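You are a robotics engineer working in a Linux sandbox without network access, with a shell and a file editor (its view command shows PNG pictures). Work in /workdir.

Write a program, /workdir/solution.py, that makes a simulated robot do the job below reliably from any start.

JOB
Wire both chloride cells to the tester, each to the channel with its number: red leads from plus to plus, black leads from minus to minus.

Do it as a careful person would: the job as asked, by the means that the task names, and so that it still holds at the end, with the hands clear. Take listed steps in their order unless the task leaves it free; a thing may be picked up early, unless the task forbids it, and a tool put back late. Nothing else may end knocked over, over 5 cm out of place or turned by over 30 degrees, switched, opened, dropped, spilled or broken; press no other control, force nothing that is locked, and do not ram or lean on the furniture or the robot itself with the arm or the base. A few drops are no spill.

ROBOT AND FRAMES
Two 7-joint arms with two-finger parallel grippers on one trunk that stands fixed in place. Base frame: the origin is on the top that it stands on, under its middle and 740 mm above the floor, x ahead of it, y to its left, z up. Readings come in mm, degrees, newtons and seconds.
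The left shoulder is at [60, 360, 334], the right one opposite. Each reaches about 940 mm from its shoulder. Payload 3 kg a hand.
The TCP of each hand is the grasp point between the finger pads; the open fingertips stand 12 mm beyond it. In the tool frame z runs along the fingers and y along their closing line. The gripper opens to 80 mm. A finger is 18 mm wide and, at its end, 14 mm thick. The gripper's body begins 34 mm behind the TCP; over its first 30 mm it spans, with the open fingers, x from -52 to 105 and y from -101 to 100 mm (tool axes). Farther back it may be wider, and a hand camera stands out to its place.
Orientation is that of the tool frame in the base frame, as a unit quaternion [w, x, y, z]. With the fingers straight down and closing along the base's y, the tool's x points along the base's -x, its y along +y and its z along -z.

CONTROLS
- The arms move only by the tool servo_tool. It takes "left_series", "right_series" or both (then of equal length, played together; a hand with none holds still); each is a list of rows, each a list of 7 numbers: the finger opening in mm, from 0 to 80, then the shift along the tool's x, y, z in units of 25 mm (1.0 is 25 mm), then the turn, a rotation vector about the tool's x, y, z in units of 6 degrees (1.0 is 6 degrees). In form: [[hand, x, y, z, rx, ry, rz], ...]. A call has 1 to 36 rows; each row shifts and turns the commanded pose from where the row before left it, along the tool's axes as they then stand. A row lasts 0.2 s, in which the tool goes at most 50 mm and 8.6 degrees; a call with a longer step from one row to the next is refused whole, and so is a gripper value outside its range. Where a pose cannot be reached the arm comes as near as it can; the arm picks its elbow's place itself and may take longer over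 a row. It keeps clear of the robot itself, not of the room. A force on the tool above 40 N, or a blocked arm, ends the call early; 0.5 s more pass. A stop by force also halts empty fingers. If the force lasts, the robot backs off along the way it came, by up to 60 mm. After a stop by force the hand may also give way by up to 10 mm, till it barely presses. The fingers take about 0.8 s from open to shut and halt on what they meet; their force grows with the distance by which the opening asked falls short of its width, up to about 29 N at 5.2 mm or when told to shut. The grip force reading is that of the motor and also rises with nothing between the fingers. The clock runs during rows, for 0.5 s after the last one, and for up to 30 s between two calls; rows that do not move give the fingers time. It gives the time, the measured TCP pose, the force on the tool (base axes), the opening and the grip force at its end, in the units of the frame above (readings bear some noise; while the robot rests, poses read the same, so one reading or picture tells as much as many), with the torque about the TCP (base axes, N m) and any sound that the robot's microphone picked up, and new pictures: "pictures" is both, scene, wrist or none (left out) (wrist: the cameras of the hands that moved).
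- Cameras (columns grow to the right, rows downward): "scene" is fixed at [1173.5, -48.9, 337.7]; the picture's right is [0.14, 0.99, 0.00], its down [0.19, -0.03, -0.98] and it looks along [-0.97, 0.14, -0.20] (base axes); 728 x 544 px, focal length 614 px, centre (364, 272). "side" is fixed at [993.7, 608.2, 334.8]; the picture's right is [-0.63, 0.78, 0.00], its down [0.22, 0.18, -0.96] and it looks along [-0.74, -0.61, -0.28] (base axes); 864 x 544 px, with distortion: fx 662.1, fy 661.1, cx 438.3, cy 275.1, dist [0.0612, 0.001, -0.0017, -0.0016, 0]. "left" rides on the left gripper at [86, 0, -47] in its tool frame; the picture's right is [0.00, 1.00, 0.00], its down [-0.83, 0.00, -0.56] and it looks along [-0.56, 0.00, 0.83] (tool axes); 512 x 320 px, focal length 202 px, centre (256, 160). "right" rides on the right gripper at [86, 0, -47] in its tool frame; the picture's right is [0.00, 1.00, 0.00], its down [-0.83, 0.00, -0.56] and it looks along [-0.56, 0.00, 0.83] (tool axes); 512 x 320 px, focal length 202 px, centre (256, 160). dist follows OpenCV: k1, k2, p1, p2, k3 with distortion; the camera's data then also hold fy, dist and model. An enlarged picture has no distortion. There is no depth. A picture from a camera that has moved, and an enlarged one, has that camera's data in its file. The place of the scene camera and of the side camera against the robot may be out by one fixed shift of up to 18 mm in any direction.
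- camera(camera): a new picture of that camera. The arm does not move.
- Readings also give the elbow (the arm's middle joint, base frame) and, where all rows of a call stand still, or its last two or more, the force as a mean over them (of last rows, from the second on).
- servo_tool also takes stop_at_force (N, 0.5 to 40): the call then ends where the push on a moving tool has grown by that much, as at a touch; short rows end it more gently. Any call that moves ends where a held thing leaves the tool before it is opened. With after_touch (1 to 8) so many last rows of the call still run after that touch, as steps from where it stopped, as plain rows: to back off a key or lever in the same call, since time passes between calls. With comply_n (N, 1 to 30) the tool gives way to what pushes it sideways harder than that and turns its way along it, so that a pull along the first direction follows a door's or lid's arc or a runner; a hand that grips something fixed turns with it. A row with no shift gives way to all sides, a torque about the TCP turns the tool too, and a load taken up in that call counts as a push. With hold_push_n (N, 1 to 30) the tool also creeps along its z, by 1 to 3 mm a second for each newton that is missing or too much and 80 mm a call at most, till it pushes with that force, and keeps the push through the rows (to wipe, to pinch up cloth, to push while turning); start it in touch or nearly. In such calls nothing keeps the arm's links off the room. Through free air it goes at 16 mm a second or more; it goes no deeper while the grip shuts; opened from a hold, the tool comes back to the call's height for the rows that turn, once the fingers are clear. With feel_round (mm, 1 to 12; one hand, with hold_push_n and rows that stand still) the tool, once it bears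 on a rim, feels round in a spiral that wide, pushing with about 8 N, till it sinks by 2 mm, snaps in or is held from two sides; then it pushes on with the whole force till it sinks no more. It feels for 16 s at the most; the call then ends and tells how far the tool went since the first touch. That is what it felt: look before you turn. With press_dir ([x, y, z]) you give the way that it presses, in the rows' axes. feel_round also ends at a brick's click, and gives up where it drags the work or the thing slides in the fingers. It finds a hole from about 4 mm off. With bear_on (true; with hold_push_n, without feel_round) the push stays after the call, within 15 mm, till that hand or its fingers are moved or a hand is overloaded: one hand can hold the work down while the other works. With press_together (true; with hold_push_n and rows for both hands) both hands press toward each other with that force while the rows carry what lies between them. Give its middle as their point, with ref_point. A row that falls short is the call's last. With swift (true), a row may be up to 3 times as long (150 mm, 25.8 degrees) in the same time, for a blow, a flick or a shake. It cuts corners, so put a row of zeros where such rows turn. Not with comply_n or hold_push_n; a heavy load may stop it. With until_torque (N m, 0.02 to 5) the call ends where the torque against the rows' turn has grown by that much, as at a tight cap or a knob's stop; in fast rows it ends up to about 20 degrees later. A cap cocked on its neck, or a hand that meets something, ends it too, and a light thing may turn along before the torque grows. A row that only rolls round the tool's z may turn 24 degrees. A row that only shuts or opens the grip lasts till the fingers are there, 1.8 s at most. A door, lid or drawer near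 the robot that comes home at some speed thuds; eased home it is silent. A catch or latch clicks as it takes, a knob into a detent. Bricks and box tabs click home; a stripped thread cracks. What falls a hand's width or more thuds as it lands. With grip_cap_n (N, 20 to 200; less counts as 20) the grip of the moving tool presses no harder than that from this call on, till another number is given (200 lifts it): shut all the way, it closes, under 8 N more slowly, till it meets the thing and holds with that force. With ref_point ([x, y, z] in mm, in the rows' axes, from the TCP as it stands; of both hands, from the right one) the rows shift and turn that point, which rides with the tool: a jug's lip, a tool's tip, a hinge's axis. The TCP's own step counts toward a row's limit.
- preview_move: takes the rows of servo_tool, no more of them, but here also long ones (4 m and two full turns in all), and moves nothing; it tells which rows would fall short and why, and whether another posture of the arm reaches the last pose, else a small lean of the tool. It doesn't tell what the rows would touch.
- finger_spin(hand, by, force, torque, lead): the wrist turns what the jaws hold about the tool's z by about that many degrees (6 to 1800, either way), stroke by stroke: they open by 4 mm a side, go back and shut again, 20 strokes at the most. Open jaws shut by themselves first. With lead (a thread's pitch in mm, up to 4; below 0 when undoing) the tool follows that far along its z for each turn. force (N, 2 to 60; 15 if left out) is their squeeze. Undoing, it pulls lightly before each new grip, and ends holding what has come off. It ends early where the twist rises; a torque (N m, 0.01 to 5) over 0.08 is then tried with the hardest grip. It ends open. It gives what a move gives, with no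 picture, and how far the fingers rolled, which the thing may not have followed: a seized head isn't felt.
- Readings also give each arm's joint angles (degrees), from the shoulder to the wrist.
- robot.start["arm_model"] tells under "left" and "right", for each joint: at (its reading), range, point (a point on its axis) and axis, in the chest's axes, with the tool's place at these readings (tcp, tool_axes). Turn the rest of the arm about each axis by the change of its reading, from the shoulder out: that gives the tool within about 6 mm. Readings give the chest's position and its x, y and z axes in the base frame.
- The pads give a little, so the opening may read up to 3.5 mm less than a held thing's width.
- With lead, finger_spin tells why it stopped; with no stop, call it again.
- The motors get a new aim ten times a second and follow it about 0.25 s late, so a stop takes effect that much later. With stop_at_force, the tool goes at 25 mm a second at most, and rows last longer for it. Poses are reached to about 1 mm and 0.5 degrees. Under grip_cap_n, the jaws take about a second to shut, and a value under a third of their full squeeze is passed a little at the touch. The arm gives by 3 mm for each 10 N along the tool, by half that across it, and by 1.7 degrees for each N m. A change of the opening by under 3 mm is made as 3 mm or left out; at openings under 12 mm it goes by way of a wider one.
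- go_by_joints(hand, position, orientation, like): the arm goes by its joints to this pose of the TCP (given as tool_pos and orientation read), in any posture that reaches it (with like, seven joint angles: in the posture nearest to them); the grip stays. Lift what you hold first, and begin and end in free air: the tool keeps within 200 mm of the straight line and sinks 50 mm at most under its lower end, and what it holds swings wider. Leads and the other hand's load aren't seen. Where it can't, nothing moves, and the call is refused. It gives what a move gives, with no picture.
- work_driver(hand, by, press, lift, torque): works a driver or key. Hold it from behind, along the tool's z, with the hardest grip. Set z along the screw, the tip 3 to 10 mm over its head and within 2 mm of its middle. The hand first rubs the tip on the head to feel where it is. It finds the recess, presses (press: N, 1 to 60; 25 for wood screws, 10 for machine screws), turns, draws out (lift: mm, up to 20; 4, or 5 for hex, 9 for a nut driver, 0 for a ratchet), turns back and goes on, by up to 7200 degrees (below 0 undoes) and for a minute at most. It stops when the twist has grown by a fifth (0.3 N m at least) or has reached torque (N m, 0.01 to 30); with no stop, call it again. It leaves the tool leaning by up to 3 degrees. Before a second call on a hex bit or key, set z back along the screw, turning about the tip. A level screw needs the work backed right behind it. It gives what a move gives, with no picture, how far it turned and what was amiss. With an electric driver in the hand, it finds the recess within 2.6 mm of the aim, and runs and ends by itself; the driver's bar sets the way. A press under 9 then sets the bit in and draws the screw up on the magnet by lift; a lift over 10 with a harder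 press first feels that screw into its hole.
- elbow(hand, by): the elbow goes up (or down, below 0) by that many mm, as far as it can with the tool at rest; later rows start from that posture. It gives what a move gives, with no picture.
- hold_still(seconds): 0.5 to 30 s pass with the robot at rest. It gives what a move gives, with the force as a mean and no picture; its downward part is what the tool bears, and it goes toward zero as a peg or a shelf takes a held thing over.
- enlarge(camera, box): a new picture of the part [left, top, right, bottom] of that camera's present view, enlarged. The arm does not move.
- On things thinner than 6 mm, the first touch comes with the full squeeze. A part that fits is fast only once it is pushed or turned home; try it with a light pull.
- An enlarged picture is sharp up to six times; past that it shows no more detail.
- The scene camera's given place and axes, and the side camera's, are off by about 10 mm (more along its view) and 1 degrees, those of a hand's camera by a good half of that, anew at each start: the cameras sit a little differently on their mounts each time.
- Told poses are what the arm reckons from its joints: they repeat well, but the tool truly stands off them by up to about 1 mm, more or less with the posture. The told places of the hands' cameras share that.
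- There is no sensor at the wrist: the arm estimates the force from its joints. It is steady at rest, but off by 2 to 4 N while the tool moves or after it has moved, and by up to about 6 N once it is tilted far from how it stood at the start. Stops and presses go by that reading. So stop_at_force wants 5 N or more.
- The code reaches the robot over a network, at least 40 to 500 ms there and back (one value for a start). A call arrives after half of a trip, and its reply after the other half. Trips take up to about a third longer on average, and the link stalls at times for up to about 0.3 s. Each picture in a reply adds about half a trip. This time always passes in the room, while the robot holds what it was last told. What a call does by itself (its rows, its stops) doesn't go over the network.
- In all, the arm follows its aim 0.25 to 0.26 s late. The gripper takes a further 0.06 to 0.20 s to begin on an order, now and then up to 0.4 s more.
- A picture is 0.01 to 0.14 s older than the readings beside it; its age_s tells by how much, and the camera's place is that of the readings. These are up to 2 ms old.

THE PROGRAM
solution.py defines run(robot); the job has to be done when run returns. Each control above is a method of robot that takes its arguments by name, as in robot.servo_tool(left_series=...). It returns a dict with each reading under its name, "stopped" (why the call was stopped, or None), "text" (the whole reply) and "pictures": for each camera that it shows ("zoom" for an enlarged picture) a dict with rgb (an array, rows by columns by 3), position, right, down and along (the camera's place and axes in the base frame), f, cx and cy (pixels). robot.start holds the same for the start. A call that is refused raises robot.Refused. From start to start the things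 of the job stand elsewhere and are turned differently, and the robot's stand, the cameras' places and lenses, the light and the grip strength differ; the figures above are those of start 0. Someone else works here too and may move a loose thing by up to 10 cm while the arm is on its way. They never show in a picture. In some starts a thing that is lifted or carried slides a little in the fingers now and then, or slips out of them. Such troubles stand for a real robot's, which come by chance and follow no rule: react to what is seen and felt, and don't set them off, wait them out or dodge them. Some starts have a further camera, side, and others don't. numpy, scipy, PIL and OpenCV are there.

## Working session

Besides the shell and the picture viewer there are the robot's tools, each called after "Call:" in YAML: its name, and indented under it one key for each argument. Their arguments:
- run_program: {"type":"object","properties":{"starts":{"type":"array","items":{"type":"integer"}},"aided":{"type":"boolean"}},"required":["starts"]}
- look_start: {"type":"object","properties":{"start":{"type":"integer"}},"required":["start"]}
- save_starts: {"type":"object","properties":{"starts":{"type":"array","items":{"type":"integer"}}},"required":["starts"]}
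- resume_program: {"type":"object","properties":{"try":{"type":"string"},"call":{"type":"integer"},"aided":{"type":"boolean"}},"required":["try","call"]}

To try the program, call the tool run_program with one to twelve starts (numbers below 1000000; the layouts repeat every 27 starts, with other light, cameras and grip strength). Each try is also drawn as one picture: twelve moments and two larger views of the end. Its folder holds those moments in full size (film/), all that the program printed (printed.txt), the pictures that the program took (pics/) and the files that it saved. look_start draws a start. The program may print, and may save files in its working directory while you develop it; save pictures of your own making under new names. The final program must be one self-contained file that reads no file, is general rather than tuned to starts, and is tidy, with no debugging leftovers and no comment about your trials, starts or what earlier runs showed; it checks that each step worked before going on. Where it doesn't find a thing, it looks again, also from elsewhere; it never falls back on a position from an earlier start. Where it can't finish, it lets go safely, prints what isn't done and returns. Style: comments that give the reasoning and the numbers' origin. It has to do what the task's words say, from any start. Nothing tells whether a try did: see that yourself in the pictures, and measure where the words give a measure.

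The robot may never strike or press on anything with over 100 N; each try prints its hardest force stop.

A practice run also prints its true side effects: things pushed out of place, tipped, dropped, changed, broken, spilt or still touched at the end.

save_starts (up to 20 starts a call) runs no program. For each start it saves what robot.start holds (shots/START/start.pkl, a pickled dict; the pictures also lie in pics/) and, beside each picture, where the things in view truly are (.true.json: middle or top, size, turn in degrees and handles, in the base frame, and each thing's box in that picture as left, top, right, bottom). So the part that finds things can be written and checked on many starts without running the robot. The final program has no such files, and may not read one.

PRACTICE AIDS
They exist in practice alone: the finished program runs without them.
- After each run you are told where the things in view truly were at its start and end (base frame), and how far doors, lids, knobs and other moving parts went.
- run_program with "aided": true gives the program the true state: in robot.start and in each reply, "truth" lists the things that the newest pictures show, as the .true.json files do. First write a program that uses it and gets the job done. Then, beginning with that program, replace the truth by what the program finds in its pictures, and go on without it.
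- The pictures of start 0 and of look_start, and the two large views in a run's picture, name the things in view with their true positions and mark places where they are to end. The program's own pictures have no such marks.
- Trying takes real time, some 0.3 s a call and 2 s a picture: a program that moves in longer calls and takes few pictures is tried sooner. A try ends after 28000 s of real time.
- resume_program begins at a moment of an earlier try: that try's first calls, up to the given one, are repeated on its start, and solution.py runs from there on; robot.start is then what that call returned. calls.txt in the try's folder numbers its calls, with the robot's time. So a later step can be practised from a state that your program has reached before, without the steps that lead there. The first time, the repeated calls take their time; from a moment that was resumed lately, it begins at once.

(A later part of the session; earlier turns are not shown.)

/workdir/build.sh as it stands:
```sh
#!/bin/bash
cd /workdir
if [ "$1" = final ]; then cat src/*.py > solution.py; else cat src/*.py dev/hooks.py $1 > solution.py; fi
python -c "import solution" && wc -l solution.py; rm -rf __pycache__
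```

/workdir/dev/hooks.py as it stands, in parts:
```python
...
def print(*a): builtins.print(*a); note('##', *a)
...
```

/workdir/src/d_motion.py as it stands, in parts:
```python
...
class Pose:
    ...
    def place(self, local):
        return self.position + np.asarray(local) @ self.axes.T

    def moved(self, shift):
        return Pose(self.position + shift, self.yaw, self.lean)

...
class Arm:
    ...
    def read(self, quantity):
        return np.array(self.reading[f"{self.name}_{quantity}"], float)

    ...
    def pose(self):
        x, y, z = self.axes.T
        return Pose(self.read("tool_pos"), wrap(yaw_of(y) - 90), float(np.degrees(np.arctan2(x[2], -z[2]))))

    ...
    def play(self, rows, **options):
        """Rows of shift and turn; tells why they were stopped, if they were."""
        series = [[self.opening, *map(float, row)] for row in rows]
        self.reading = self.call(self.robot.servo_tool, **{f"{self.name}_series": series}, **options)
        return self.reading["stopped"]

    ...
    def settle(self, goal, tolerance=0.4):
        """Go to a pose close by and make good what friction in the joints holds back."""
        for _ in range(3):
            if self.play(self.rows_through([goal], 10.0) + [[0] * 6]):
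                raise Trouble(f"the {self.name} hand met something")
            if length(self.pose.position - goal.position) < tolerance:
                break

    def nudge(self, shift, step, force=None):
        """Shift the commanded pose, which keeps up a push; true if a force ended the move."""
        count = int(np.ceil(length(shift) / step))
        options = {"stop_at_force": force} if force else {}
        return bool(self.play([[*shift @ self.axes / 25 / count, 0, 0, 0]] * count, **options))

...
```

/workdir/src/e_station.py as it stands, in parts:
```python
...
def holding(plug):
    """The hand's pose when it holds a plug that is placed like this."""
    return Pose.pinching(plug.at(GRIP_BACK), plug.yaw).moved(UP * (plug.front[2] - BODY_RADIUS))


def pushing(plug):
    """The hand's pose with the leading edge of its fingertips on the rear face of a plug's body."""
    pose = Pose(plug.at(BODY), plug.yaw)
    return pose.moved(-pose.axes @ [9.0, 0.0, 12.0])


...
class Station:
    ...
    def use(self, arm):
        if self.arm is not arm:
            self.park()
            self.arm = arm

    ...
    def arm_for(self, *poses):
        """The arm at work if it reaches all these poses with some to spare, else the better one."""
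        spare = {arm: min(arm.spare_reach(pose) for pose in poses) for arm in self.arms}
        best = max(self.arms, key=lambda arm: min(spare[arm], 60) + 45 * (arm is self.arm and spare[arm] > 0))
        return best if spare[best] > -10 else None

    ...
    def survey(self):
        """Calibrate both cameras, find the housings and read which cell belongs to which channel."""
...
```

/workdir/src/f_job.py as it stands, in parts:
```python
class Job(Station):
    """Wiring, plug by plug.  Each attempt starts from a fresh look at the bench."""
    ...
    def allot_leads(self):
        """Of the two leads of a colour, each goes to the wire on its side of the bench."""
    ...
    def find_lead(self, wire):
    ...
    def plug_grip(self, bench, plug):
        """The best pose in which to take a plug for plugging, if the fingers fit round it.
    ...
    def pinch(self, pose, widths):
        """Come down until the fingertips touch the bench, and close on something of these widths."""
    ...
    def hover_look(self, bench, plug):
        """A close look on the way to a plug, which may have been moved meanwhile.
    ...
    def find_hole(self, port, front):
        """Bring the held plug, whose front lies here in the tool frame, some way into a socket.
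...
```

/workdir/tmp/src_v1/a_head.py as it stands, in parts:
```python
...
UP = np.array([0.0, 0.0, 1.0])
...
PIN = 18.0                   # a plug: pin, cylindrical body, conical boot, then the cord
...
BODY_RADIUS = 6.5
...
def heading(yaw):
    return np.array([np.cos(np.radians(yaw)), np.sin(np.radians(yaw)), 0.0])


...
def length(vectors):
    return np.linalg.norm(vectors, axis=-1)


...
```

Call:
run_program:
  starts: [0,1]
  aided: true

```text
start 0: the program crashed; ended at 82 s after 58 calls; force stops 0; side effects: cl black1 lead a is still touched; picture: runs/015_start0/film.png
truly, at the start (base frame, mm): black lead middle [509.0, -234.0, 3.0]; black plug middle [408.0, -304.0, 7.0], turned 94.0 degrees; black plug middle [399.0, -181.0, 7.0], turned 94.0 degrees; red lead middle [492.0, 121.0, 4.0]; red plug middle [425.0, 19.0, 7.0], turned 116.0 degrees; red plug middle [369.0, 129.0, 7.0], turned 117.0 degrees; black lead middle [551.0, 26.0, 3.0]; black plug middle [447.0, -40.0, 7.0], turned 92.0 degrees; black plug middle [443.0, 84.0, 7.0], turned 92.0 degrees; red lead middle [534.0, 419.0, 3.0]; red plug middle [477.0, 310.0, 7.0], turned 122.0 degrees; red plug middle [411.0, 415.0, 7.0], turned 122.0 degrees; chloride cell middle [242.0, 318.0, 72.0], turned 88.0 degrees; chloride cell middle [235.0, -205.0, 72.0], turned 92.0 degrees
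truly, at the end (base frame, mm): black lead middle [460.0, -226.0, 14.0]; black plug middle [320.0, -249.0, 44.0], turned 92.0 degrees; black plug middle [398.0, -178.0, 6.0], turned 100.0 degrees; red lead middle [492.0, 121.0, 4.0]; red plug middle [425.0, 19.0, 7.0], turned 116.0 degrees; red plug middle [369.0, 129.0, 7.0], turned 117.0 degrees; black lead middle [551.0, 26.0, 3.0]; black plug middle [447.0, -40.0, 7.0], turned 92.0 degrees; black plug middle [443.0, 84.0, 7.0], turned 92.0 degrees; red lead middle [534.0, 419.0, 3.0]; red plug middle [477.0, 310.0, 7.0], turned 122.0 degrees; red plug middle [411.0, 415.0, 7.0], turned 122.0 degrees; chloride cell middle [235.0, -205.0, 72.0], turned 92.0 degrees; chloride cell middle [242.0, 318.0, 72.0], turned 88.0 degrees
Traceback (most recent call last):
  File "solution.py", line 1410, in run
    Job(robot).work()
    ~~~~~~~~~~~~~~~^^
  File "solution.py", line 1399, in work
    self.plug_in(wire)
    ~~~~~~~~~~~~^^^^^^
  File "solution.py", line 1378, in plug_in
    self.seat(port, depth, offset)
    ~~~~~~~~~^^^^^^^^^^^^^^^^^^^^^
  File "solution.py", line 1345, in seat
    snapped = self.push_home(port, depth, offset, 28 if housing is self.tester else 20)
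  File "solution.py", line 1461, in wrapped
    try: r = fn(*a, **k)
             ~~^^^^^^^^^
  File "solution.py", line 1326, in push_home
    snapped = "snap" in str(arm.reading["heard"])
                            ~~~~~~~~~~~^^^^^^^^^
KeyError: 'heard'

start 1: the program crashed; ended at 134 s after 72 calls; force stops 0; side effects: cl black1 lead b is still touched; picture: runs/015_start1/film.png
truly, at the start (base frame, mm): black lead middle [470.0, -68.0, 3.0]; black plug middle [349.0, -80.0, 7.0], turned 66.0 degrees; black plug middle [402.0, 39.0, 7.0], turned 60.0 degrees; red lead middle [492.0, 72.0, 4.0]; red plug middle [414.0, -27.0, 7.0], turned 113.0 degrees; red plug middle [370.0, 105.0, 7.0], turned 104.0 degrees; black lead middle [493.0, 255.0, 3.0]; black plug middle [377.0, 215.0, 7.0], turned 78.0 degrees; black plug middle [401.0, 336.0, 7.0], turned 78.0 degrees; red lead middle [607.0, 287.0, -1.0]; red plug middle [494.0, 237.0, 7.0], turned 84.0 degrees; red plug middle [510.0, 359.0, 6.0], turned 84.0 degrees; chloride cell middle [255.0, 415.0, 72.0], turned 80.0 degrees
truly, at the end (base frame, mm): black lead middle [444.0, -17.0, 12.0]; black plug middle [348.0, -81.0, 6.0], turned 82.0 degrees; black plug middle [333.0, 50.0, 45.0], turned 88.0 degrees; red lead middle [492.0, 71.0, 4.0]; red plug middle [413.0, -28.0, 6.0], turned 115.0 degrees; red plug middle [370.0, 105.0, 7.0], turned 103.0 degrees; black lead middle [493.0, 255.0, 3.0]; black plug middle [377.0, 215.0, 7.0], turned 78.0 degrees; black plug middle [401.0, 336.0, 7.0], turned 78.0 degrees; red lead middle [607.0, 287.0, -1.0]; red plug middle [494.0, 237.0, 7.0], turned 84.0 degrees; red plug middle [510.0, 359.0, 6.0], turned 84.0 degrees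; chloride cell middle [167.0, -145.0, 72.0], turned 90.0 degrees; chloride cell middle [255.0, 415.0, 72.0], turned 80.0 degrees
Traceback (most recent call last):
  File "solution.py", line 1410, in run
    Job(robot).work()
    ~~~~~~~~~~~~~~~^^
  File "solution.py", line 1399, in work
    self.plug_in(wire)
    ~~~~~~~~~~~~^^^^^^
  File "solution.py", line 1378, in plug_in
    self.seat(port, depth, offset)
    ~~~~~~~~~^^^^^^^^^^^^^^^^^^^^^
  File "solution.py", line 1345, in seat
    snapped = self.push_home(port, depth, offset, 28 if housing is self.tester else 20)
  File "solution.py", line 1461, in wrapped
    try: r = fn(*a, **k)
             ~~^^^^^^^^^
  File "solution.py", line 1326, in push_home
    snapped = "snap" in str(arm.reading["heard"])
                            ~~~~~~~~~~~^^^^^^^^^
KeyError: 'heard'
```

```bash
cd /workdir && sed -i 's/str(arm.reading\["heard"\])/str(arm.reading.get("heard"))/' src/f_job.py && ./build.sh; ls runs/015_start1 | tr '\n' ' '; tail -n 42 runs/015_start1/log.txt | cut -c1-200
```

```text
1480 solution.py
calls.txt film film.png log.txt m020.png pics printed.txt solution.py v001_search.pkl v002_calibrate_camera.pkl v003_calibrate_camera.pkl v004_calibrate_camera.pkl v005_calibrate_camera.pkl v006_search.pkl v007_face_view.pkl v008_calibrate_camera.pkl v009_calibrate_camera.pkl v010_calibrate_camera.pkl v011_calibrate_camera.pkl v012_search.pkl v013_face_view.pkl v014_map_bench.pkl v015_map_bench.pkl v016_map_bench.pkl v017_map_bench.pkl v018_face_view.pkl v019_face_view.pkl v020_map_bench.pkl v021_hover_look.pkl v022_follow_housing.pkl v023_find_hole.pkl   67.3 c37 v16      r move<travel<map_bench 13 [ 562.8 -180.9  240.6] y-0.1 l36.2 w80.1 F [0.1 2.6 1. ]  
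  71.6 c39 v17      r move<travel<face_view 9 [357.2 -72.7 142. ] y3.6 l57.8 w80.1 F [-1.1  0.8  1.8]  
  71.6 c40 v18 relocate [H[221.6 -81.   23.6]] -> None
  80.9 c41 v18      r move<travel<drag 7 [219.8 -30.3 157.9] y23.6 l34.9 w61.9 F [-2.   1.5  0.6]  
  83.2 c42 v18      r nudge<drag 7 [203.2 -38.  128.7] y23.6 l35.1 w61.9 F [-0.2  1.8  0.8]  
  85.0 c43 v18      r grip<drag 3 [203.  -37.1 129. ] y23.6 l35.0 w45.0 F [ 1.5  3.5 -0.3]  
  89.3 c44 v18      r move<drag 17 [231.6 -97.1 131.2] y-0.4 l34.4 w45.0 F [10.6 10.7  0. ]  
  91.8 c45 v18      r grip<drag 3 [231.8 -96.8 130.1] y-0.1 l34.6 w61.9 F [-2.1 -0.6  1.1]  
  93.3 c46 v18      r move<drag 3 [ 251.3 -101.1  166. ] y-0.5 l34.8 w61.9 F [-2.2  1.9 -0.6]  
  95.3 c47 v18      r move<travel<face_view 6 [ 363.6 -148.1  141.3] y-0.3 l57.9 w61.9 F [-3.6  1.3  1.9]  
  95.3 c48 v19 relocate [H[ 227.1 -147.6   -0.4]] -> None
  95.3 c48 v19 drag [H[221.7 -81.1  23.6], H[ 227.1 -147.6   -0.4]] -> None
  98.6 c49 v19      r move<travel<map_bench 9 [561.3 -14.4 240.6] y-0.2 l35.9 w80.1 F [-1.4  1.5  1. ]  
  98.6 c50 v20 loose_ends [map[4, 37, 38], Wire(cell 1 minus), [Plug(b [393.5  46. ] -30 s1.00), Plug(b [338.8 -73.4] -24 s1.00)]]
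  98.6 c50 v20 find_lead [Wire(cell 1 minus)] -> [map[4, 37, 38], [Plug(b [393.5  46. ] -30 s1.00), Plug(b [338.8 -73.4] -24 s1.00)]]
  98.6 c50 v20 plug_grip [map[4, 37, 38], Plug(b [393.5  46. ] -30 s1.00)] -> Pose([415.   33.6  15. ] y-30 l40)
  98.6 c50 v20 plug_grip [map[4, 37, 38], Plug(b [338.8 -73.4] -24 s1.00)] -> Pose([361.5 -83.5  15. ] y-24 l40)
 102.7 c51 v20      r move<travel<hover_look 8 [415.1  32.2  91.2] y-29.9 l40.1 w80.1 F [-2.8  0.9  0.3]  
 102.7 c52 v21 hover_look [map[4, 37, 38], Plug(b [393.5  46. ] -30 s1.00)] -> [Plug(b [392.8  43.6] -31 s1.00), True]
 102.7 c52 v21 plug_grip [map[4, 37, 38], Plug(b [392.8  43.6] -31 s1.00)] -> Pose([414.1  30.9  15. ] y-31 l40)
 105.4 c53 v21      r move<travel<pinch 4 [413.8  31.1  25.2] y-30.6 l40.2 w23.4 F [-2.4  3.   0. ]  
 107.4 c54 v21      r nudge<pinch 7 [413.9  32.1  16. ] y-30.8 l40.2 w23.7 F [-2.3  0.9  1. ] stopped in row 6 (right hand): the force on the tool changed by as much as was asked; the commanded pose n
 109.3 c55 v21      r grip<pinch 3 [413.8  32.1  16. ] y-30.7 l40.2 w11.7 F [-2.6  1.   0.7]  
 109.3 c55 v21 pinch [Pose([414.1  30.9  15. ] y-31 l40), [10.4, 13.6]] -> None
 112.0 c56 v21      r move<travel<find_hole 9 [401.6  50.9  73.9] y0.2 l40.0 w11.7 F [-2.4  1.5  0.7]  
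 112.0 c57 v22 follow_housing [H[316.5 148.9   0.3]] -> 1.2
 114.6 c58 v22      r settle<find_hole 6 [360.9  51.3  55. ] y-0.5 l40.0 w11.7 F [-1.   1.6  2.3]  
 115.9 c59 v22      r settle<find_hole 2 [362.2  51.3  54.8] y-0.9 l40.0 w11.7 F [-1.4  2.8  0.9]  
 117.1 c60 v22      r settle<find_hole 2 [360.6  52.2  54.5] y-0.7 l40.1 w11.7 F [-1.8  1.8  1.5]  
 117.1 c61 v23 fit_held [view, Plug(b [336.7  51.6] -1 s1.00)] -> [336.7  50.5  45. ]
 119.0 c62 v23      r settle<find_hole 2 [361.6  51.9  54.5] y-0.8 l39.9 w11.7 F [-2.5  2.4 -0.2]  
 120.2 c63 v23      r settle<find_hole 2 [360.9  52.5  54.4] y-0.7 l40.1 w11.7 F [-2.2  2.4  0.6]  
 121.5 c64 v23      r settle<find_hole 2 [362.3  52.8  54.7] y-0.6 l40.0 w11.7 F [-1.5  1.4  1.5]  
 123.8 c65 v23      r nudge<find_hole 7 [351.3  51.9  54.8] y-0.5 l39.6 w11.7 F [ 4.   1.5 -0.6]  
 125.0 c66 v23      r nudge<find_hole 2 [346.   51.6  54.5] y-0.3 l39.7 w11.7 F [ 4.2 -0.7  0.3]  
 125.0 c66 v23 find_hole [channel 1 minus, [12.1 -0.9 22.7]] -> [11.4, [-0.  -1.1 -0.1]]
 127.1 c67 v23      r grip<push_home 3 [346.   51.5  54.5] y-0.3 l39.7 w23.7 F [-0.2  1.7  1.3]  
 128.8 c68 v23      r settle<push_home 4 [368.1  50.   47.6] y-0.8 l40.1 w23.7 F [-2.1  2.3  1.7]  
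 130.0 c69 v23      r settle<push_home 2 [369.2  49.5  49. ] y-1.0 l40.1 w23.7 F [-0.9  1.3  1.3]  
 131.3 c70 v23      r settle<push_home 2 [369.6  49.2  49. ] y-0.3 l40.0 w23.7 F [-0.8  1.   0.7]  
 133.0 c71 v23      r grip<push_home 3 [370.4  49.8  48.2] y-0.3 l40.0 w9.4 F [-2.4  2.2  2.1]  
 134.0 c72 v23      r nudge<push_home 1 [368.9  49.4  48.4] y-0.4 l39.9 w9.4 F [0.3 2.3 0. ]  
```

Call:
run_program:
  starts: [0,1]
  aided: true

```text
start 0: the program ran to its end; ended at 1252 s after 916 calls; force stops 2, the hardest at 40 N; side effects: none; picture: runs/016_start0/film.png
truly, at the start (base frame, mm): black lead middle [509.0, -234.0, 3.0]; black plug middle [408.0, -304.0, 7.0], turned 94.0 degrees; black plug middle [399.0, -181.0, 7.0], turned 94.0 degrees; red lead middle [492.0, 121.0, 4.0]; red plug middle [425.0, 19.0, 7.0], turned 116.0 degrees; red plug middle [369.0, 129.0, 7.0], turned 117.0 degrees; black lead middle [551.0, 26.0, 3.0]; black plug middle [447.0, -40.0, 7.0], turned 92.0 degrees; black plug middle [443.0, 84.0, 7.0], turned 92.0 degrees; red lead middle [534.0, 419.0, 3.0]; red plug middle [477.0, 310.0, 7.0], turned 122.0 degrees; red plug middle [411.0, 415.0, 7.0], turned 122.0 degrees; chloride cell middle [242.0, 318.0, 72.0], turned 88.0 degrees; chloride cell middle [235.0, -205.0, 72.0], turned 92.0 degrees
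truly, at the end (base frame, mm): black lead middle [401.0, -236.0, 22.0]; black plug middle [289.0, -259.0, 45.0], turned 82.0 degrees; black plug middle [312.0, -221.0, 6.0], turned 119.0 degrees; red lead middle [413.0, -83.0, 23.0]; red plug middle [306.0, -165.0, 45.0], turned 83.0 degrees; red plug middle [326.0, 13.0, 45.0], turned 90.0 degrees; black lead middle [419.0, 173.0, 22.0]; black plug middle [326.0, 87.0, 45.0], turned 90.0 degrees; black plug middle [316.0, 265.0, 45.0], turned 86.0 degrees; red lead middle [476.0, 226.0, 14.0]; red plug middle [331.0, 149.0, 45.0], turned 91.0 degrees; red plug middle [474.0, 384.0, 6.0], turned 47.0 degrees; chloride cell middle [238.0, 318.0, 72.0], turned 86.0 degrees
SEAT cell 1 minus False 4.0
TROUBLE the plug has slipped in the fingers
TROUBLE the plug has slipped in the fingers
SEAT cell 1 minus False -1.0
SEAT cell 1 minus False -1.0
SEAT channel 1 plus True -0.5
SEAT cell 1 plus False 3.5
TROUBLE the plug is not where it was seen
TROUBLE a red lead was not found
TROUBLE the plug is not where it was seen
TROUBLE a red lead was not found
TROUBLE the plug is not where it was seen
SEAT cell 2 minus False 17.75
SEAT channel 2 minus True -0.75
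TROUBLE the left hand was stopped: stopped in row 15 (left hand): the force on the tool passed its limit at 40 N (the readings are from after the stop); the commanded pose is now the measured one
SEAT cell 2 minus False None
SEAT cell 2 minus False 3.25
SEAT channel 2 plus False 4.25
TROUBLE a red lead was not found
TROUBLE a red lead was not found
TROUBLE a red lead was not found
TROUBLE a red lead was not found
TROUBLE a red lead was not found
END [('cell 1 minus', False), ('channel 1 minus', False), ('cell 1 plus', False), ('cell 2 minus', False), ('channel 2 plus', False), ('cell 2 plus', False)] [array([-14. ,   2.5,  -8.7]), array([-2.7, -0. , -1.7])] 1243.7

start 1: the program ran to its end; ended at 1007 s after 634 calls; force stops 0; side effects: none; picture: runs/016_start1/film.png
truly, at the start (base frame, mm): black lead middle [470.0, -68.0, 3.0]; black plug middle [349.0, -80.0, 7.0], turned 66.0 degrees; black plug middle [402.0, 39.0, 7.0], turned 60.0 degrees; red lead middle [492.0, 72.0, 4.0]; red plug middle [414.0, -27.0, 7.0], turned 113.0 degrees; red plug middle [370.0, 105.0, 7.0], turned 104.0 degrees; black lead middle [493.0, 255.0, 3.0]; black plug middle [377.0, 215.0, 7.0], turned 78.0 degrees; black plug middle [401.0, 336.0, 7.0], turned 78.0 degrees; red lead middle [607.0, 287.0, -1.0]; red plug middle [494.0, 237.0, 7.0], turned 84.0 degrees; red plug middle [510.0, 359.0, 6.0], turned 84.0 degrees; chloride cell middle [255.0, 415.0, 72.0], turned 80.0 degrees
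truly, at the end (base frame, mm): black lead middle [382.0, -60.0, 21.0]; black plug middle [257.0, -156.0, 45.0], turned 103.0 degrees; black plug middle [326.0, 51.0, 45.0], turned 90.0 degrees; red lead middle [373.0, 14.0, 29.0]; red plug middle [231.0, -65.0, 45.0], turned 103.0 degrees; red plug middle [326.0, 113.0, 45.0], turned 90.0 degrees; black lead middle [424.0, 267.0, 22.0]; black plug middle [326.0, 187.0, 45.0], turned 90.0 degrees; black plug middle [323.0, 356.0, 45.0], turned 81.0 degrees; red lead middle [462.0, 330.0, 13.0]; red plug middle [326.0, 249.0, 45.0], turned 90.0 degrees; red plug middle [445.0, 489.0, 6.0], turned 42.0 degrees; chloride cell middle [255.0, 415.0, 72.0], turned 81.0 degrees
SEAT channel 1 minus True -0.5
SEAT cell 1 minus False 4.0
TROUBLE a black lead was not found
TROUBLE a black lead was not found
TROUBLE a black lead was not found
TROUBLE a black lead was not found
TROUBLE a black lead was not found
SEAT channel 1 plus True -1.0
SEAT cell 1 plus True -1.25
SEAT cell 2 minus True -1.25
SEAT channel 2 minus True -1.0
SEAT cell 2 plus False None
TROUBLE the fingers did not get hold of the lead
SEAT channel 2 plus True -1.0
SEAT cell 2 plus False None
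END [('cell 1 minus', False), ('cell 2 plus', False)] [array([  6.6, -20.6, -11.2]), array([ 0.5, -0.6,  1.2])] 385.4
```

```bash
cd /workdir && stat -c '%y %n' runs/016_start*/{v001*,log.txt,film.png}; grep -n "push_home" runs/016_start0/log.txt | cut -c1-150 | head -100
```

```text
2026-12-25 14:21:39.481463311 +0000 runs/016_start0/v001_search.pkl
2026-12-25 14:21:38.740619891 +0000 runs/016_start1/v001_search.pkl
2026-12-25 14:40:18.460456647 +0000 runs/016_start0/log.txt
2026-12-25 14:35:31.152604378 +0000 runs/016_start1/log.txt
1970-01-01 00:00:00.000000000 +0000 runs/016_start0/film.png
1970-01-01 00:00:00.000000000 +0000 runs/016_start1/film.png
49:  77.5 c55 v21      r grip<push_home 3 [ 337.4 -248.4   53.6] y2.5 l39.8 w23.7 F [ 0.8  2.2 -0.2]  
50:  78.9 c56 v21      r settle<push_home 4 [ 360.2 -247.1   48. ] y2.6 l40.2 w23.7 F [-2.4 -0.6  0.1]  
51:  79.9 c57 v21      r settle<push_home 2 [ 361.3 -247.3   49. ] y2.0 l40.2 w23.7 F [-2.4  0.3 -0.6]  
52:  80.9 c58 v21      r settle<push_home 2 [ 361.3 -247.2   49. ] y2.5 l39.8 w23.7 F [-1.7  0.7 -0.6]  
53:  82.3 c59 v21      r grip<push_home 3 [ 361.2 -247.2   49. ] y2.5 l39.8 w9.6 F [-1.6  0.7 -0.6]  
54:  83.1 c60 v21      r nudge<push_home 1 [ 360.1 -247.1   48.1] y2.5 l39.8 w9.6 F [-0.6  0.4  0. ]  
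55:  83.9 c61 v21      r nudge<push_home 1 [ 358.7 -247.    49.2] y2.5 l39.8 w9.6 F [-0.1  0.  -0.5]  
56:  84.7 c62 v21      r nudge<push_home 1 [ 357.6 -246.9   47.7] y2.5 l39.8 w9.6 F [-1.   0.6 -0.7]  
57:  85.5 c63 v21      r nudge<push_home 1 [ 357.  -247.6   49. ] y2.5 l39.7 w9.6 F [ 0.6  1.7 -1.3]  
58:  86.3 c64 v21      r nudge<push_home 1 [ 355.6 -247.5   48.4] y2.5 l39.7 w9.6 F [ 2.3  1.5 -0.5]  
59:  87.1 c65 v21      r nudge<push_home 1 [ 354.  -247.3   48.4] y2.5 l39.7 w9.6 F [ 2.4  1.1 -0.2]  
60:  87.9 c66 v21      r nudge<push_home 1 [ 353.3 -247.    48.9] y2.5 l39.7 w9.6 F [ 3.5  0.6 -0.4]  
61:  88.7 c67 v21      r nudge<push_home 1 [ 352.9 -247.8   48.9] y2.6 l39.6 w9.6 F [4.6 2.  0.5]  
62:  89.5 c68 v21      r nudge<push_home 1 [ 352.8 -247.3   48.8] y2.6 l39.6 w9.6 F [6.3 0.9 0.5]  
63:  90.3 c69 v21      r nudge<push_home 1 [ 351.9 -247.3   49.2] y2.6 l39.5 w9.6 F [7.8 1.3 0. ]  
64:  91.1 c70 v21      r nudge<push_home 1 [ 351.8 -247.4   49. ] y2.6 l39.4 w10.0 F [10.4  0.9  0.9]  
65:  91.9 c71 v21      r nudge<push_home 1 [ 351.7 -247.3   49. ] y2.6 l39.3 w10.0 F [12.4  0.6  1. ]  
66:  92.7 c72 v21      r nudge<push_home 1 [ 351.5 -247.6   49.1] y2.6 l39.2 w10.0 F [14.2  2.2  0.9]  
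67:  93.5 c73 v21      r nudge<push_home 1 [ 351.4 -247.5   48.8] y2.6 l39.2 w10.0 F [16.9  1.9  2.6]  
68:  94.3 c74 v21      r nudge<push_home 1 [ 351.3 -247.5   48.8] y2.5 l39.0 w10.0 F [19.3  1.4  2.3]  
69:  95.1 c75 v21      r nudge<push_home 1 [ 350.5 -247.6   48.5] y2.5 l38.9 w10.0 F [19.9  0.2  4.5]  
70:  95.8 c76 v21      r nudge<push_home 1 [ 350.  -248.1   48.7] y2.7 l38.9 w10.4 F [22.8 -0.1  3.9]  
71:  96.8 c77 v21      r nudge<push_home 2 [ 349.7 -248.    47.7] y2.6 l39.5 w10.0 F [ 7.8 -2.6  5. ]  
72:  99.1 c78 v21      r grip<push_home 3 [ 350.1 -247.9   48.2] y2.6 l39.5 w23.7 F [-1.1 -0.1 -0.5]  
73:  99.1 c78 v21 push_home [cell 1 minus, 7.5, [-0.   0.2  0.1], 20] -> False
232: 310.1 c220 v55      r grip<push_home 3 [ 336.8 -251.4   58.1] y0.7 l40.0 w24.1 F [-2.5  0.5 -1.8]  
233: 311.5 c221 v55      r settle<push_home 4 [ 354.2 -251.3   48.4] y0.6 l40.5 w24.1 F [-0.1  0.2  0.8]  
234: 312.5 c222 v55      r settle<push_home 2 [ 358.8 -250.4   52.2] y0.7 l39.9 w24.1 F [-0.1 -1.2 -1.3]  
235: 313.5 c223 v55      r settle<push_home 2 [ 358.3 -251.    51.8] y0.7 l39.9 w24.1 F [-0.3 -1.  -1.3]  
236: 315.1 c224 v55      r grip<push_home 3 [ 358.8 -250.6   51.9] y0.7 l40.0 w12.9 F [-0.7 -0.3 -0.6]  
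237: 315.9 c225 v55      r nudge<push_home 1 [ 357.8 -251.3   52.2] y0.7 l39.8 w12.9 F [ 3.5 -0.3 -0.5]  
238: 316.6 c226 v55      r nudge<push_home 1 [ 357.4 -250.8   51.4] y0.7 l39.8 w12.9 F [ 4.5  0.1 -0.2]  
239: 317.4 c227 v55      r nudge<push_home 1 [ 356.8 -251.3   52. ] y0.6 l39.6 w12.9 F [ 6.4  0.8 -1. ]  
240: 318.2 c228 v55      r nudge<push_home 1 [ 356.1 -250.5   52.7] y0.6 l39.5 w12.9 F [ 8.2  1.  -1.3]  
241: 319.0 c229 v55      r nudge<push_home 1 [ 355.3 -251.2   51.6] y0.6 l39.5 w12.9 F [ 8.4  0.9 -1.4]  
242: 319.8 c230 v55      r nudge<push_home 1 [ 354.4 -250.3   52.1] y0.6 l39.4 w12.9 F [ 9.3  0.2 -2.6]  
243: 320.6 c231 v55      r nudge<push_home 1 [ 353.  -251.2   51. ] y0.6 l39.5 w12.9 F [ 8.5  1.4 -1.3]  
244: 321.4 c232 v55      r nudge<push_home 1 [ 351.5 -250.9   51.7] y0.6 l39.5 w12.6 F [ 7.9  0.4 -2. ]  
245: 322.2 c233 v55      r nudge<push_home 1 [ 350.1 -251.2   51.9] y0.6 l39.5 w12.6 F [ 8.7  1.9 -2. ]  
246: 323.0 c234 v55      r nudge<push_home 1 [ 348.2 -250.9   52.2] y0.6 l39.6 w12.2 F [ 8.   2.3 -0.8]  
247: 323.8 c235 v55      r nudge<push_home 1 [ 347.7 -251.4   52. ] y0.7 l39.6 w11.8 F [ 9.6  3.2 -0.4]  
248: 324.6 c236 v55      r nudge<push_home 1 [ 346.5 -250.7   52.4] y0.7 l39.6 w11.8 F [10.2  2.7 -1.5]  
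249: 325.4 c237 v55      r nudge<push_home 1 [ 346.3 -250.7   52.2] y0.7 l39.5 w11.8 F [12.4  3.3 -1.6]  
250: 326.2 c238 v55      r nudge<push_home 1 [ 345.1 -251.3   51.4] y0.7 l39.5 w11.8 F [12.1  2.5 -1.2]  
251: 327.0 c239 v55      r nudge<push_home 1 [ 344.6 -251.4   51.8] y0.7 l39.4 w11.8 F [13.4  1.7 -1.5]  
252: 327.8 c240 v55      r nudge<push_home 1 [ 344.2 -250.5   52.4] y0.8 l39.4 w11.8 F [13.7 -0.1 -1.2]  
253: 328.6 c241 v55      r nudge<push_home 1 [ 342.9 -251.2   51.9] y0.8 l39.3 w11.8 F [14.5  0.7 -0.1]  
254: 329.4 c242 v55      r nudge<push_home 1 [ 341.6 -251.3   52.5] y0.8 l39.3 w11.8 F [14.3 -1.5 -0.6]  
255: 330.4 c243 v55      r nudge<push_home 2 [ 342.9 -251.5   51.2] y0.7 l39.8 w11.8 F [ 4.1 -0.2 -0.5]  
256: 332.6 c244 v55      r grip<push_home 3 [ 344.7 -252.    51. ] y0.7 l39.8 w23.7 F [-2.   0.2 -1.1]  
257: 332.6 c244 v55 push_home [cell 1 minus, 6.6, [ 0.  -0.3  3.4], 20] -> False
342: 444.0 c322 v71      r grip<push_home 3 [ 323.4 -258.4   58.1] y-3.5 l39.8 w24.1 F [-0.6 -0.5  0.7]  
343: 445.4 c323 v71      r settle<push_home 4 [ 344.1 -260.    50.5] y-4.1 l40.3 w24.1 F [-2.8  1.2 -0.5]  
344: 446.3 c324 v71      r settle<push_home 2 [ 347.7 -260.2   52.7] y-3.9 l39.8 w24.1 F [-3.6  1.8 -1.8]  
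345: 447.3 c325 v71      r settle<push_home 2 [ 347.6 -259.4   52.6] y-3.4 l39.8 w24.1 F [-3.   1.  -1.3]  
346: 448.7 c326 v71      r grip<push_home 3 [ 347.8 -259.4   52.6] y-3.6 l40.3 w10.4 F [-1.5  1.  -0.1]  
347: 449.5 c327 v71      r nudge<push_home 1 [ 346.7 -260.2   52.4] y-3.6 l40.3 w10.4 F [-0.5  1.9 -0.8]  
348: 450.3 c328 v71      r nudge<push_home 1 [ 345.6 -259.4   52.3] y-3.6 l40.3 w10.4 F [-0.5  1.3 -1. ]  
349: 451.9 c329 v71      r nudge<push_home 1 [ 344.4 -259.    52.4] y-3.6 l40.1 w7.4 F [1.4 0.9 0.5]  
350: 452.7 c330 v71      r nudge<push_home 1 [ 344.1 -259.5   53.2] y-3.6 l40.1 w7.4 F [3.1 1.9 0.5]  
351: 453.5 c331 v71      r nudge<push_home 1 [ 343.8 -259.5   52.7] y-3.6 l40.0 w7.8 F [4.7 2.5 1.8]  
352: 454.3 c332 v71      r nudge<push_home 1 [ 343.1 -259.3   52.6] y-3.6 l40.0 w7.8 F [6.7 2.6 2.7]  
353: 455.1 c333 v71      r nudge<push_home 1 [ 342.4 -258.9   52.8] y-3.6 l39.9 w7.4 F [8.8 2.7 2.8]  
354: 455.9 c334 v71      r nudge<push_home 1 [ 341.9 -259.2   53.1] y-3.6 l39.8 w7.4 F [9.9 3.6 2.4]  
355: 456.7 c335 v71      r nudge<push_home 1 [ 341.5 -259.2   52.9] y-3.6 l39.7 w7.4 F [12.3  4.2  3.6]  
356: 457.5 c336 v71      r nudge<push_home 1 [ 341.2 -259.1   52.5] y-3.7 l39.6 w7.4 F [14.1  4.3  5.3]  
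357: 458.3 c337 v71      r nudge<push_home 1 [ 339.1 -260.    52.3] y-3.5 l39.6 w7.4 F [13.3  4.2  4.5]  
358: 459.7 c338 v71      r nudge<push_home 1 [ 332.9 -260.1   49.8] y-3.5 l39.8 w9.6 F [ 2.1 -0.2  0.8]  
359: 460.6 c339 v71      r nudge<push_home 1 [ 331.5 -259.1   51.8] y-3.6 l39.8 w9.6 F [ 2.7 -1.2 -1.9]  
360: 461.6 c340 v71      r nudge<push_home 2 [ 334.6 -259.2   51.6] y-3.6 l40.1 w9.6 F [-5.1  0.  -0.8]  
361: 463.0 c341 v71      r grip<push_home 3 [ 334.8 -259.    51.6] y-3.6 l40.4 w23.3 F [-4.9  1.9 -0.6]  
362: 463.0 c341 v71 push_home [cell 1 minus, 7.5, [-0.  -0.1  4. ], 20] -> False
388: 488.9 c360 v77      r grip<push_home 3 [347.4  13.   53.4] y-0.0 l39.7 w23.7 F [ 0.   0.1 -1.5]  
389: 490.3 c361 v77      r settle<push_home 4 [371.7  12.8  48.1] y-0.1 l40.2 w23.7 F [-2.8 -0.5 -1. ]  
390: 491.3 c362 v77      r settle<push_home 2 [371.4  13.   48.2] y-0.2 l39.9 w23.7 F [-1.8 -0.3 -0.4]  
391: 492.7 c363 v77      r grip<push_home 3 [371.4  13.   48.1] y-0.2 l39.9 w9.6 F [-1.7 -0.3 -0.4]  
392: 493.5 c364 v77      r nudge<push_home 1 [369.6  12.9  48.7] y-0.2 l39.9 w9.6 F [-1.4 -0.7  0.1]  
393: 494.3 c365 v77      r nudge<push_home 1 [368.3  13.   48.6] y-0.2 l39.9 w9.6 F [-0.4 -0.2  0.3]  
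394: 495.1 c366 v77      r nudge<push_home 1 [367.4  12.5  48.5] y-0.2 l39.9 w9.6 F [0.4 0.4 0.2]  
395: 495.9 c367 v77      r nudge<push_home 1 [367.2  12.7  48.5] y-0.2 l39.9 w9.6 F [2.8 1.  0.8]  
396: 496.7 c368 v77      r nudge<push_home 1 [366.6  13.   48.7] y-0.2 l39.8 w9.6 F [4.2 1.  0.7]  
397: 497.4 c369 v77      r nudge<push_home 1 [366.3  12.7  48.8] y-0.3 l39.7 w9.6 F [6.5 1.4 1.4]  
398: 498.3 c370 v77      r nudge<push_home 1 [365.9  12.5  49.3] y-0.3 l39.6 w9.6 F [8.6 1.7 0.9]  
399: 499.1 c371 v77      r nudge<push_home 1 [365.8  13.2  48.5] y-0.4 l39.6 w9.6 F [10.5  1.3  2. ]  
400: 499.8 c372 v77      r nudge<push_home 1 [365.7  13.1  48.5] y-0.5 l39.5 w9.6 F [12.4  1.2  1.4]  
401: 500.6 c373 v77      r nudge<push_home 1 [365.3  12.5  48.9] y-0.5 l39.4 w9.6 F [13.5  2.7  1.2]  
402: 501.4 c374 v77      r nudge<push_home 1 [365.2  12.6  48.7] y-0.6 l39.3 w9.6 F [15.6  1.6  2. ]  
403: 502.2 c375 v77      r nudge<push_home 1 [365.1  12.8  48.7] y-0.7 l39.3 w9.6 F [17.7  1.2  2. ]  
404: 503.0 c376 v77      r nudge<push_home 1 [364.1  12.8  48.6] y-0.7 l39.3 w9.6 F [17.9  0.5  3.8]  
405: 503.8 c377 v77      r nudge<push_home 1 [364.   12.7  48.6] y-0.8 l39.2 w10.0 F [21.8  2.8  2.8]  
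406: 504.6 c378 v77      r nudge<push_home 1 [363.7  12.6  48.7] y-0.9 l39.2 w10.0 F [23.2  2.6  2.3]  
407: 505.4 c379 v77      r nudge<push_home 1 [359.4  12.6  48.1] y-0.7 l39.3 w10.0 F [17.8  1.5  3.4]  snap
408: 506.4 c380 v77      r nudge<push_home 2 [359.7  13.3  45.3] y-0.3 l39.8 w9.6 F [5.3 0.1 3. ]  
409: 508.4 c381 v77      r grip<push_home 3 [360.   13.4  45.4] y-0.3 l39.8 w24.4 F [0.  0.8 0.2]  
410: 508.4 c381 v77 push_home [channel 1 plus, 9.9, [-0.  -0.3 -0. ], 28] -> True
457: 558.7 c422 v83      r grip<push_home 3 [ 329.  -169.1   51.8] y-8.0 l40.2 w24.1 F [-0.8 -0.3 -1.7]  
458: 560.1 c423 v83      r settle<push_home 4 [ 348.6 -172.1   46.7] y-8.0 l40.2 w24.1 F [-0.6  0.1 -0.4]  
459: 561.0 c424 v83      r settle<push_home 2 [ 349.3 -171.6   47. ] y-8.0 l39.8 w24.1 F [-1.7 -0.2 -0.2]  
460: 562.6 c425 v83      r grip<push_home 3 [ 349.3 -171.6   47. ] y-8.0 l39.8 w10.4 F [-1.7 -0.2 -0.2]  
461: 563.4 c426 v83      r nudge<push_home 1 [ 348.1 -171.4   46.7] y-8.0 l39.8 w10.4 F [-0.9  0.   0. ]  
```

```bash
cd /workdir && cat > tmp/pushes.sh <<'EOF'
#!/bin/bash
# last steps of each push
for f in "$@"; do echo "== $f"; grep -E "nudge<push_home 1|push_home \[" $f | awk '/push_home \[/{print prev3; print prev2; print prev; print "   >>", $0; next} {prev3=prev2; prev2=prev; prev=$0}' | sed 's/nudge<push_home 1//' | cut -c1-130; done
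EOF
chmod +x tmp/pushes.sh; tmp/pushes.sh runs/016_start1/log.txt;  tmp/pushes.sh runs/016_start0/log.txt | tail -n 24
```

```text
== runs/016_start1/log.txt
 153.8 c89 v23      r  [364.3  50.4  49. ] y-1.3 l39.0 w9.4 F [26.3  3.8  4.1]  
 154.9 c90 v23      r  [364.   50.6  49. ] y-1.4 l38.9 w9.4 F [28.   2.8  4. ]  
 156.0 c91 v23      r  [360.   50.6  49.1] y-1.2 l39.2 w9.4 F [22.2  2.3  6.1]  snap
   >>  159.3 c93 v23 push_home [channel 1 minus, 8.5, [-0.  -0.6  0.3], 28] -> True
 214.4 c133 v29      r  [ 283.  -190.4   48.9] y-0.5 l39.4 w10.4 F [17.3 -1.3  5.7]  
 215.5 c134 v29      r  [ 281.6 -190.5   48.9] y-0.5 l39.5 w10.4 F [17.1 -2.8  5.9]  
 216.6 c135 v29      r  [ 280.  -190.2   49. ] y-0.3 l39.5 w10.1 F [18.3 -6.6  4.3]  
   >>  220.3 c137 v29 push_home [cell 1 minus, 9.1, [-0.  -0.3  0.2], 20] -> False
 503.4 c298 v84      l  [364.  112.3  48.8] y0.3 l39.2 w9.6 F [21.2  2.3  4.4]  
 504.4 c299 v84      l  [364.  112.2  48.8] y0.1 l39.2 w9.6 F [22.7  4.1  4. ]  
 505.5 c300 v84      l  [359.4 112.1  48.3] y-0.0 l39.4 w9.9 F [11.9  3.9  2.3]  snap
   >>  509.4 c302 v84 push_home [channel 1 plus, 9.1, [0.  0.4 0.2], 28] -> True
 559.2 c338 v90      l  [280.7 -98.6  49. ] y-1.6 l39.5 w10.1 F [12.7  2.9  1.5]  
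 560.2 c339 v90      l  [280.3 -98.3  49.3] y-1.5 l39.4 w10.1 F [14.4  2.8  0.9]  
 561.3 c340 v90      l  [276.4 -98.4  48.5] y-1.6 l39.6 w10.1 F [10.5  2.2  1.2]  snap
   >>  564.2 c342 v90 push_home [cell 1 plus, 11.2, [-0.  -0.3  0.5], 20] -> True
 617.5 c380 v96      l  [357.9 346.9  49.5] y-10.1 l39.1 w9.4 F [16.4 -1.5  2.2]  
 618.5 c381 v96      l  [357.6 347.6  48.8] y-10.0 l39.1 w9.4 F [17.2 -3.1  2. ]  
 619.6 c382 v96      l  [353.8 347.7  48.4] y-10.0 l39.2 w9.4 F [14.9 -0.8  3.7]  snap
   >>  622.5 c384 v96 push_home [cell 2 minus, 11.4, [-0.  -0.2  0.3], 20] -> True
 670.9 c420 v102      l  [363.8 185.8  49.5] y-0.3 l39.4 w10.4 F [15.1  1.6  1.5]  
 672.0 c421 v102      l  [363.7 185.8  49.3] y-0.3 l39.4 w10.4 F [16.2  2.3  3.2]  
 673.0 c422 v102      l  [359.9 186.2  48.5] y-0.3 l39.5 w10.1 F [10.5  1.3  2. ]  snap
   >>  676.2 c424 v102 push_home [channel 2 minus, 8.9, [0.  0.2 0.4], 28] -> True
 725.7 c459 v108      l  [372.6 440.3  47.2] y-10.9 l39.9 w9.1 F [0.5 0.9 0.7]  
 726.8 c460 v108      l  [371.8 441.   48.2] y-10.9 l39.9 w9.1 F [ 0.   1.6 -0.1]  
 727.8 c461 v108      l  [370.3 440.7  48.1] y-10.9 l39.9 w9.1 F [-0.3  2.2  0.2]  
   >>  731.0 c463 v108 push_home [cell 2 plus, 7.5, [-0.1 -0.3 -0.6], 20] -> False
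 827.5 c524 v118      l  [364.  247.5  49.2] y-0.3 l39.3 w10.4 F [16.4  4.2  2.3]  
 828.6 c525 v118      l  [363.2 247.5  49.2] y-0.3 l39.2 w10.4 F [19.4  4.4  1.7]  
 829.7 c526 v118      l  [359.2 247.6  48.6] y-0.3 l39.4 w10.4 F [13.9  3.   2.4]  snap
   >>  833.0 c528 v118 push_home [channel 2 plus, 10.1, [-0.  -0.3  0.5], 28] -> True
 950.8 c605 v128      l  [372.3 442.6  45.9] y-9.2 l39.9 w9.9 F [-0.4  1.2 -0.2]  
 951.9 c606 v128      l  [371.4 443.3  45.8] y-9.2 l39.9 w9.9 F [-0.1  1.6  0.1]  
 952.9 c607 v128      l  [369.6 443.8  46.4] y-9.2 l39.9 w9.9 F [-0.6  1.   0. ]  
   >>  955.9 c609 v128 push_home [cell 2 plus, 6.6, [-0.1 -0.6 -2.5], 20] -> False
 575.1 c440 v83      r  [ 335.1 -169.6   47.1] y-8.0 l39.5 w11.1 F [10.8 -2.  -1.6]  
 575.9 c441 v83      r  [ 334.6 -169.6   47.2] y-8.0 l39.4 w11.1 F [12.1 -2.1 -2.1]  
 576.7 c442 v83      r  [ 333.5 -168.9   46.6] y-8.1 l39.4 w11.1 F [12.6 -2.5 -1.2]  
   >>  579.3 c444 v83 push_home [cell 1 plus, 8.0, [ 0.1  0.6 -1.5], 20] -> False
 761.3 c560 v125      l  [349.6 265.3  49. ] y-2.0 l40.1 w9.6 F [0.7 1.9 1.5]  
 762.1 c561 v125      l  [348.8 265.6  48.6] y-2.0 l40.1 w9.6 F [0.9 1.8 1.2]  
 762.9 c562 v125      l  [346.8 264.6  48.2] y-2.0 l40.1 w9.6 F [1.3 1.7 0.3]  
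   >>  765.3 c564 v125 push_home [cell 2 minus, 7.2, [-0.  -0.   0.1], 20] -> False
 845.5 c625 v139      r  [363.3  86.9  49.3] y-0.5 l39.4 w9.6 F [19.8  0.4  2.3]  
 846.3 c626 v139      r  [363.   86.6  49.1] y-0.7 l39.3 w10.0 F [23.5  0.5  1.5]  
 847.1 c627 v139      r  [359.1  86.9  48.7] y-0.5 l39.5 w10.0 F [19.8 -0.3  2.3]  snap
   >>  850.1 c629 v139 push_home [channel 2 minus, 9.3, [-0.  -0.2  0.5], 28] -> True
 965.7 c708 v155      l  [348.7 264.9  48.5] y-2.4 l39.9 w10.4 F [0.4 1.5 1.3]  
 966.5 c709 v155      l  [346.9 265.1  48.7] y-2.4 l39.8 w10.4 F [0.4 1.4 1.2]  
 967.3 c710 v155      l  [346.  265.2  48.4] y-2.4 l39.8 w10.4 F [0.3 1.3 0.9]  
   >>  969.9 c712 v155 push_home [cell 2 minus, 7.0, [-0.  -0.1  0.2], 20] -> False
1013.0 c753 v161      l  [350.3 265.3  49.4] y-1.6 l39.0 w10.0 F [19.7  0.2  6.3]  
1013.8 c754 v161      l  [349.1 264.6  49. ] y-1.6 l39.2 w10.0 F [19.8 -0.9  6.8]  
1014.5 c755 v161      l  [348.4 264.6  48.9] y-1.6 l39.2 w9.6 F [20.7 -2.3  6.5]  
   >> 1017.8 c757 v161 push_home [cell 2 minus, 9.7, [-0.  -0.2  0.5], 20] -> False
1062.1 c797 v167      l  [363.8 147.9  48.5] y-0.1 l39.2 w10.0 F [24.   4.8  4.2]  
1062.9 c798 v167      l  [363.7 147.5  48.6] y-0.1 l39.2 w10.4 F [25.1  6.2  4.1]  
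1063.7 c799 v167      l  [363.6 147.6  48.5] y-0.1 l38.9 w10.4 F [29.3  6.3  5.7]  
   >> 1067.3 c801 v167 push_home [channel 2 plus, 9.6, [-0.  -0.2 -0.3], 28] -> False
```

```bash
cd /workdir && cat > dev/x3.py <<'EOF'

def run(robot):
    job = Job(robot); job.survey(); job.allot_leads()
    rng = np.random.default_rng(int(job.tester.pose[1] * 10) % 1000)
    best = None
    for wire in sorted(job.wires, key=lambda w: abs(w.spot[1] - job.tester.pose[1])):
        bench, plugs = job.find_lead(wire)
        port = next(p for p in wire.ports if p.housing is job.tester)
        plugs = [p for p in plugs if job.plug_grip(bench, p)]
        if plugs: break
    plug = min(plugs, key=lambda p: length(p.front - port.plug().front))
    job.use(job.arm_for(holding(plug), holding(port.plug()), holding(port.plug(60)))); arm = job.arm
    plug, clear = job.hover_look(bench, plug); pose = job.plug_grip(bench, plug)
    job.pinch(pose, (10.4, 13.6)); print('grip', arm.name, arm.read('grip_force'))
    tips = pose.place([-9.0, 0, 12]); front = tips + BODY_RADIUS * UP - length(tips[:2] - plug.front[:2]) * heading(pose.yaw)
    front = (front - arm.pose.position) @ arm.axes
    def spiral(R, out):
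        side = np.cross(UP, out)
        t = np.arange(0, 25); r = R * np.minimum(t / 21, (24 - t) / 3); a = t * 2 * np.pi / 7
        pts = r[:, None] * (np.cos(a)[:, None] * side + np.sin(a)[:, None] * UP)
        arm.play([[*d @ arm.axes / 25, 0, 0, 0] for d in np.diff(pts, axis=0)])
    def roll(A, out, ref):
        ang = A * np.array([0, 1, 0, -1] * 6 + [0]); ax = out @ arm.axes
        arm.play([[0, 0, 0, *(ax * d / 6)] for d in np.diff(ang)], ref_point=[float(v) for v in ref])
    modes = ['gs', 'gr', 'ss']
    for trial in range(9):
        mode = modes[trial % 3]
        try: depth, offset = job.find_hole(port, front)
        except Trouble as e: print('T', e); break
        out = heading(port.housing.yaw)
        arm.nudge(-(14 - depth) * out, 2.0, force=9)
        line = arm.pose.position.copy()
        d2 = PIN - ((arm.pose.place(front) - port.plug().front) @ out)
        if mode == 'ss':
            arm.grip(24); arm.settle(pushing(port.plug(PIN - d2 + 3)).moved(offset)); arm.grip(10); arm.nudge(-3 * out, 2)
            line = arm.pose.position.copy()
        log = []; snap = False
        for level in (12, 14.5, 17, 19.5, 22):
            for _ in range(4):
                f = arm.read('contact_force') @ out
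                if f > level - 1: break
                arm.nudge(min((level - f) / 2.0, 5) * (-out - 0.17 * UP), 2.0)
                if arm.reading.get('heard'): snap = 'load'; break
            F = arm.read('contact_force'); log.append(f"{F @ out:.0f}({F @ np.cross(UP, out):.0f},{F[2]:.0f})@{(line - arm.pose.position) @ out:.1f},z{arm.pose.position[2] - line[2]:.1f}")
            if snap: break
            if mode == 'gr': roll(5, out, front)
            else: spiral(2.5, out)
            if arm.reading.get('heard'): snap = 'wiggle'; break
        print(mode, f'd{depth:.1f} {d2:.1f}', offset, ' '.join(log), snap)
        arm.nudge(6 * out, 3.0) if mode == 'ss' else None
        arm.grip(24)
        grip = holding(port.plug(0 if snap else 4)).moved(offset)
        arm.settle(grip); arm.grip(0); front = (port.plug(0 if snap else 4).front + offset - arm.pose.position) @ arm.axes
        arm.nudge(40 * out, 3.0)
    arm.grip(24)
EOF
./build.sh dev/x3.py
```

```text
1535 solution.py
```

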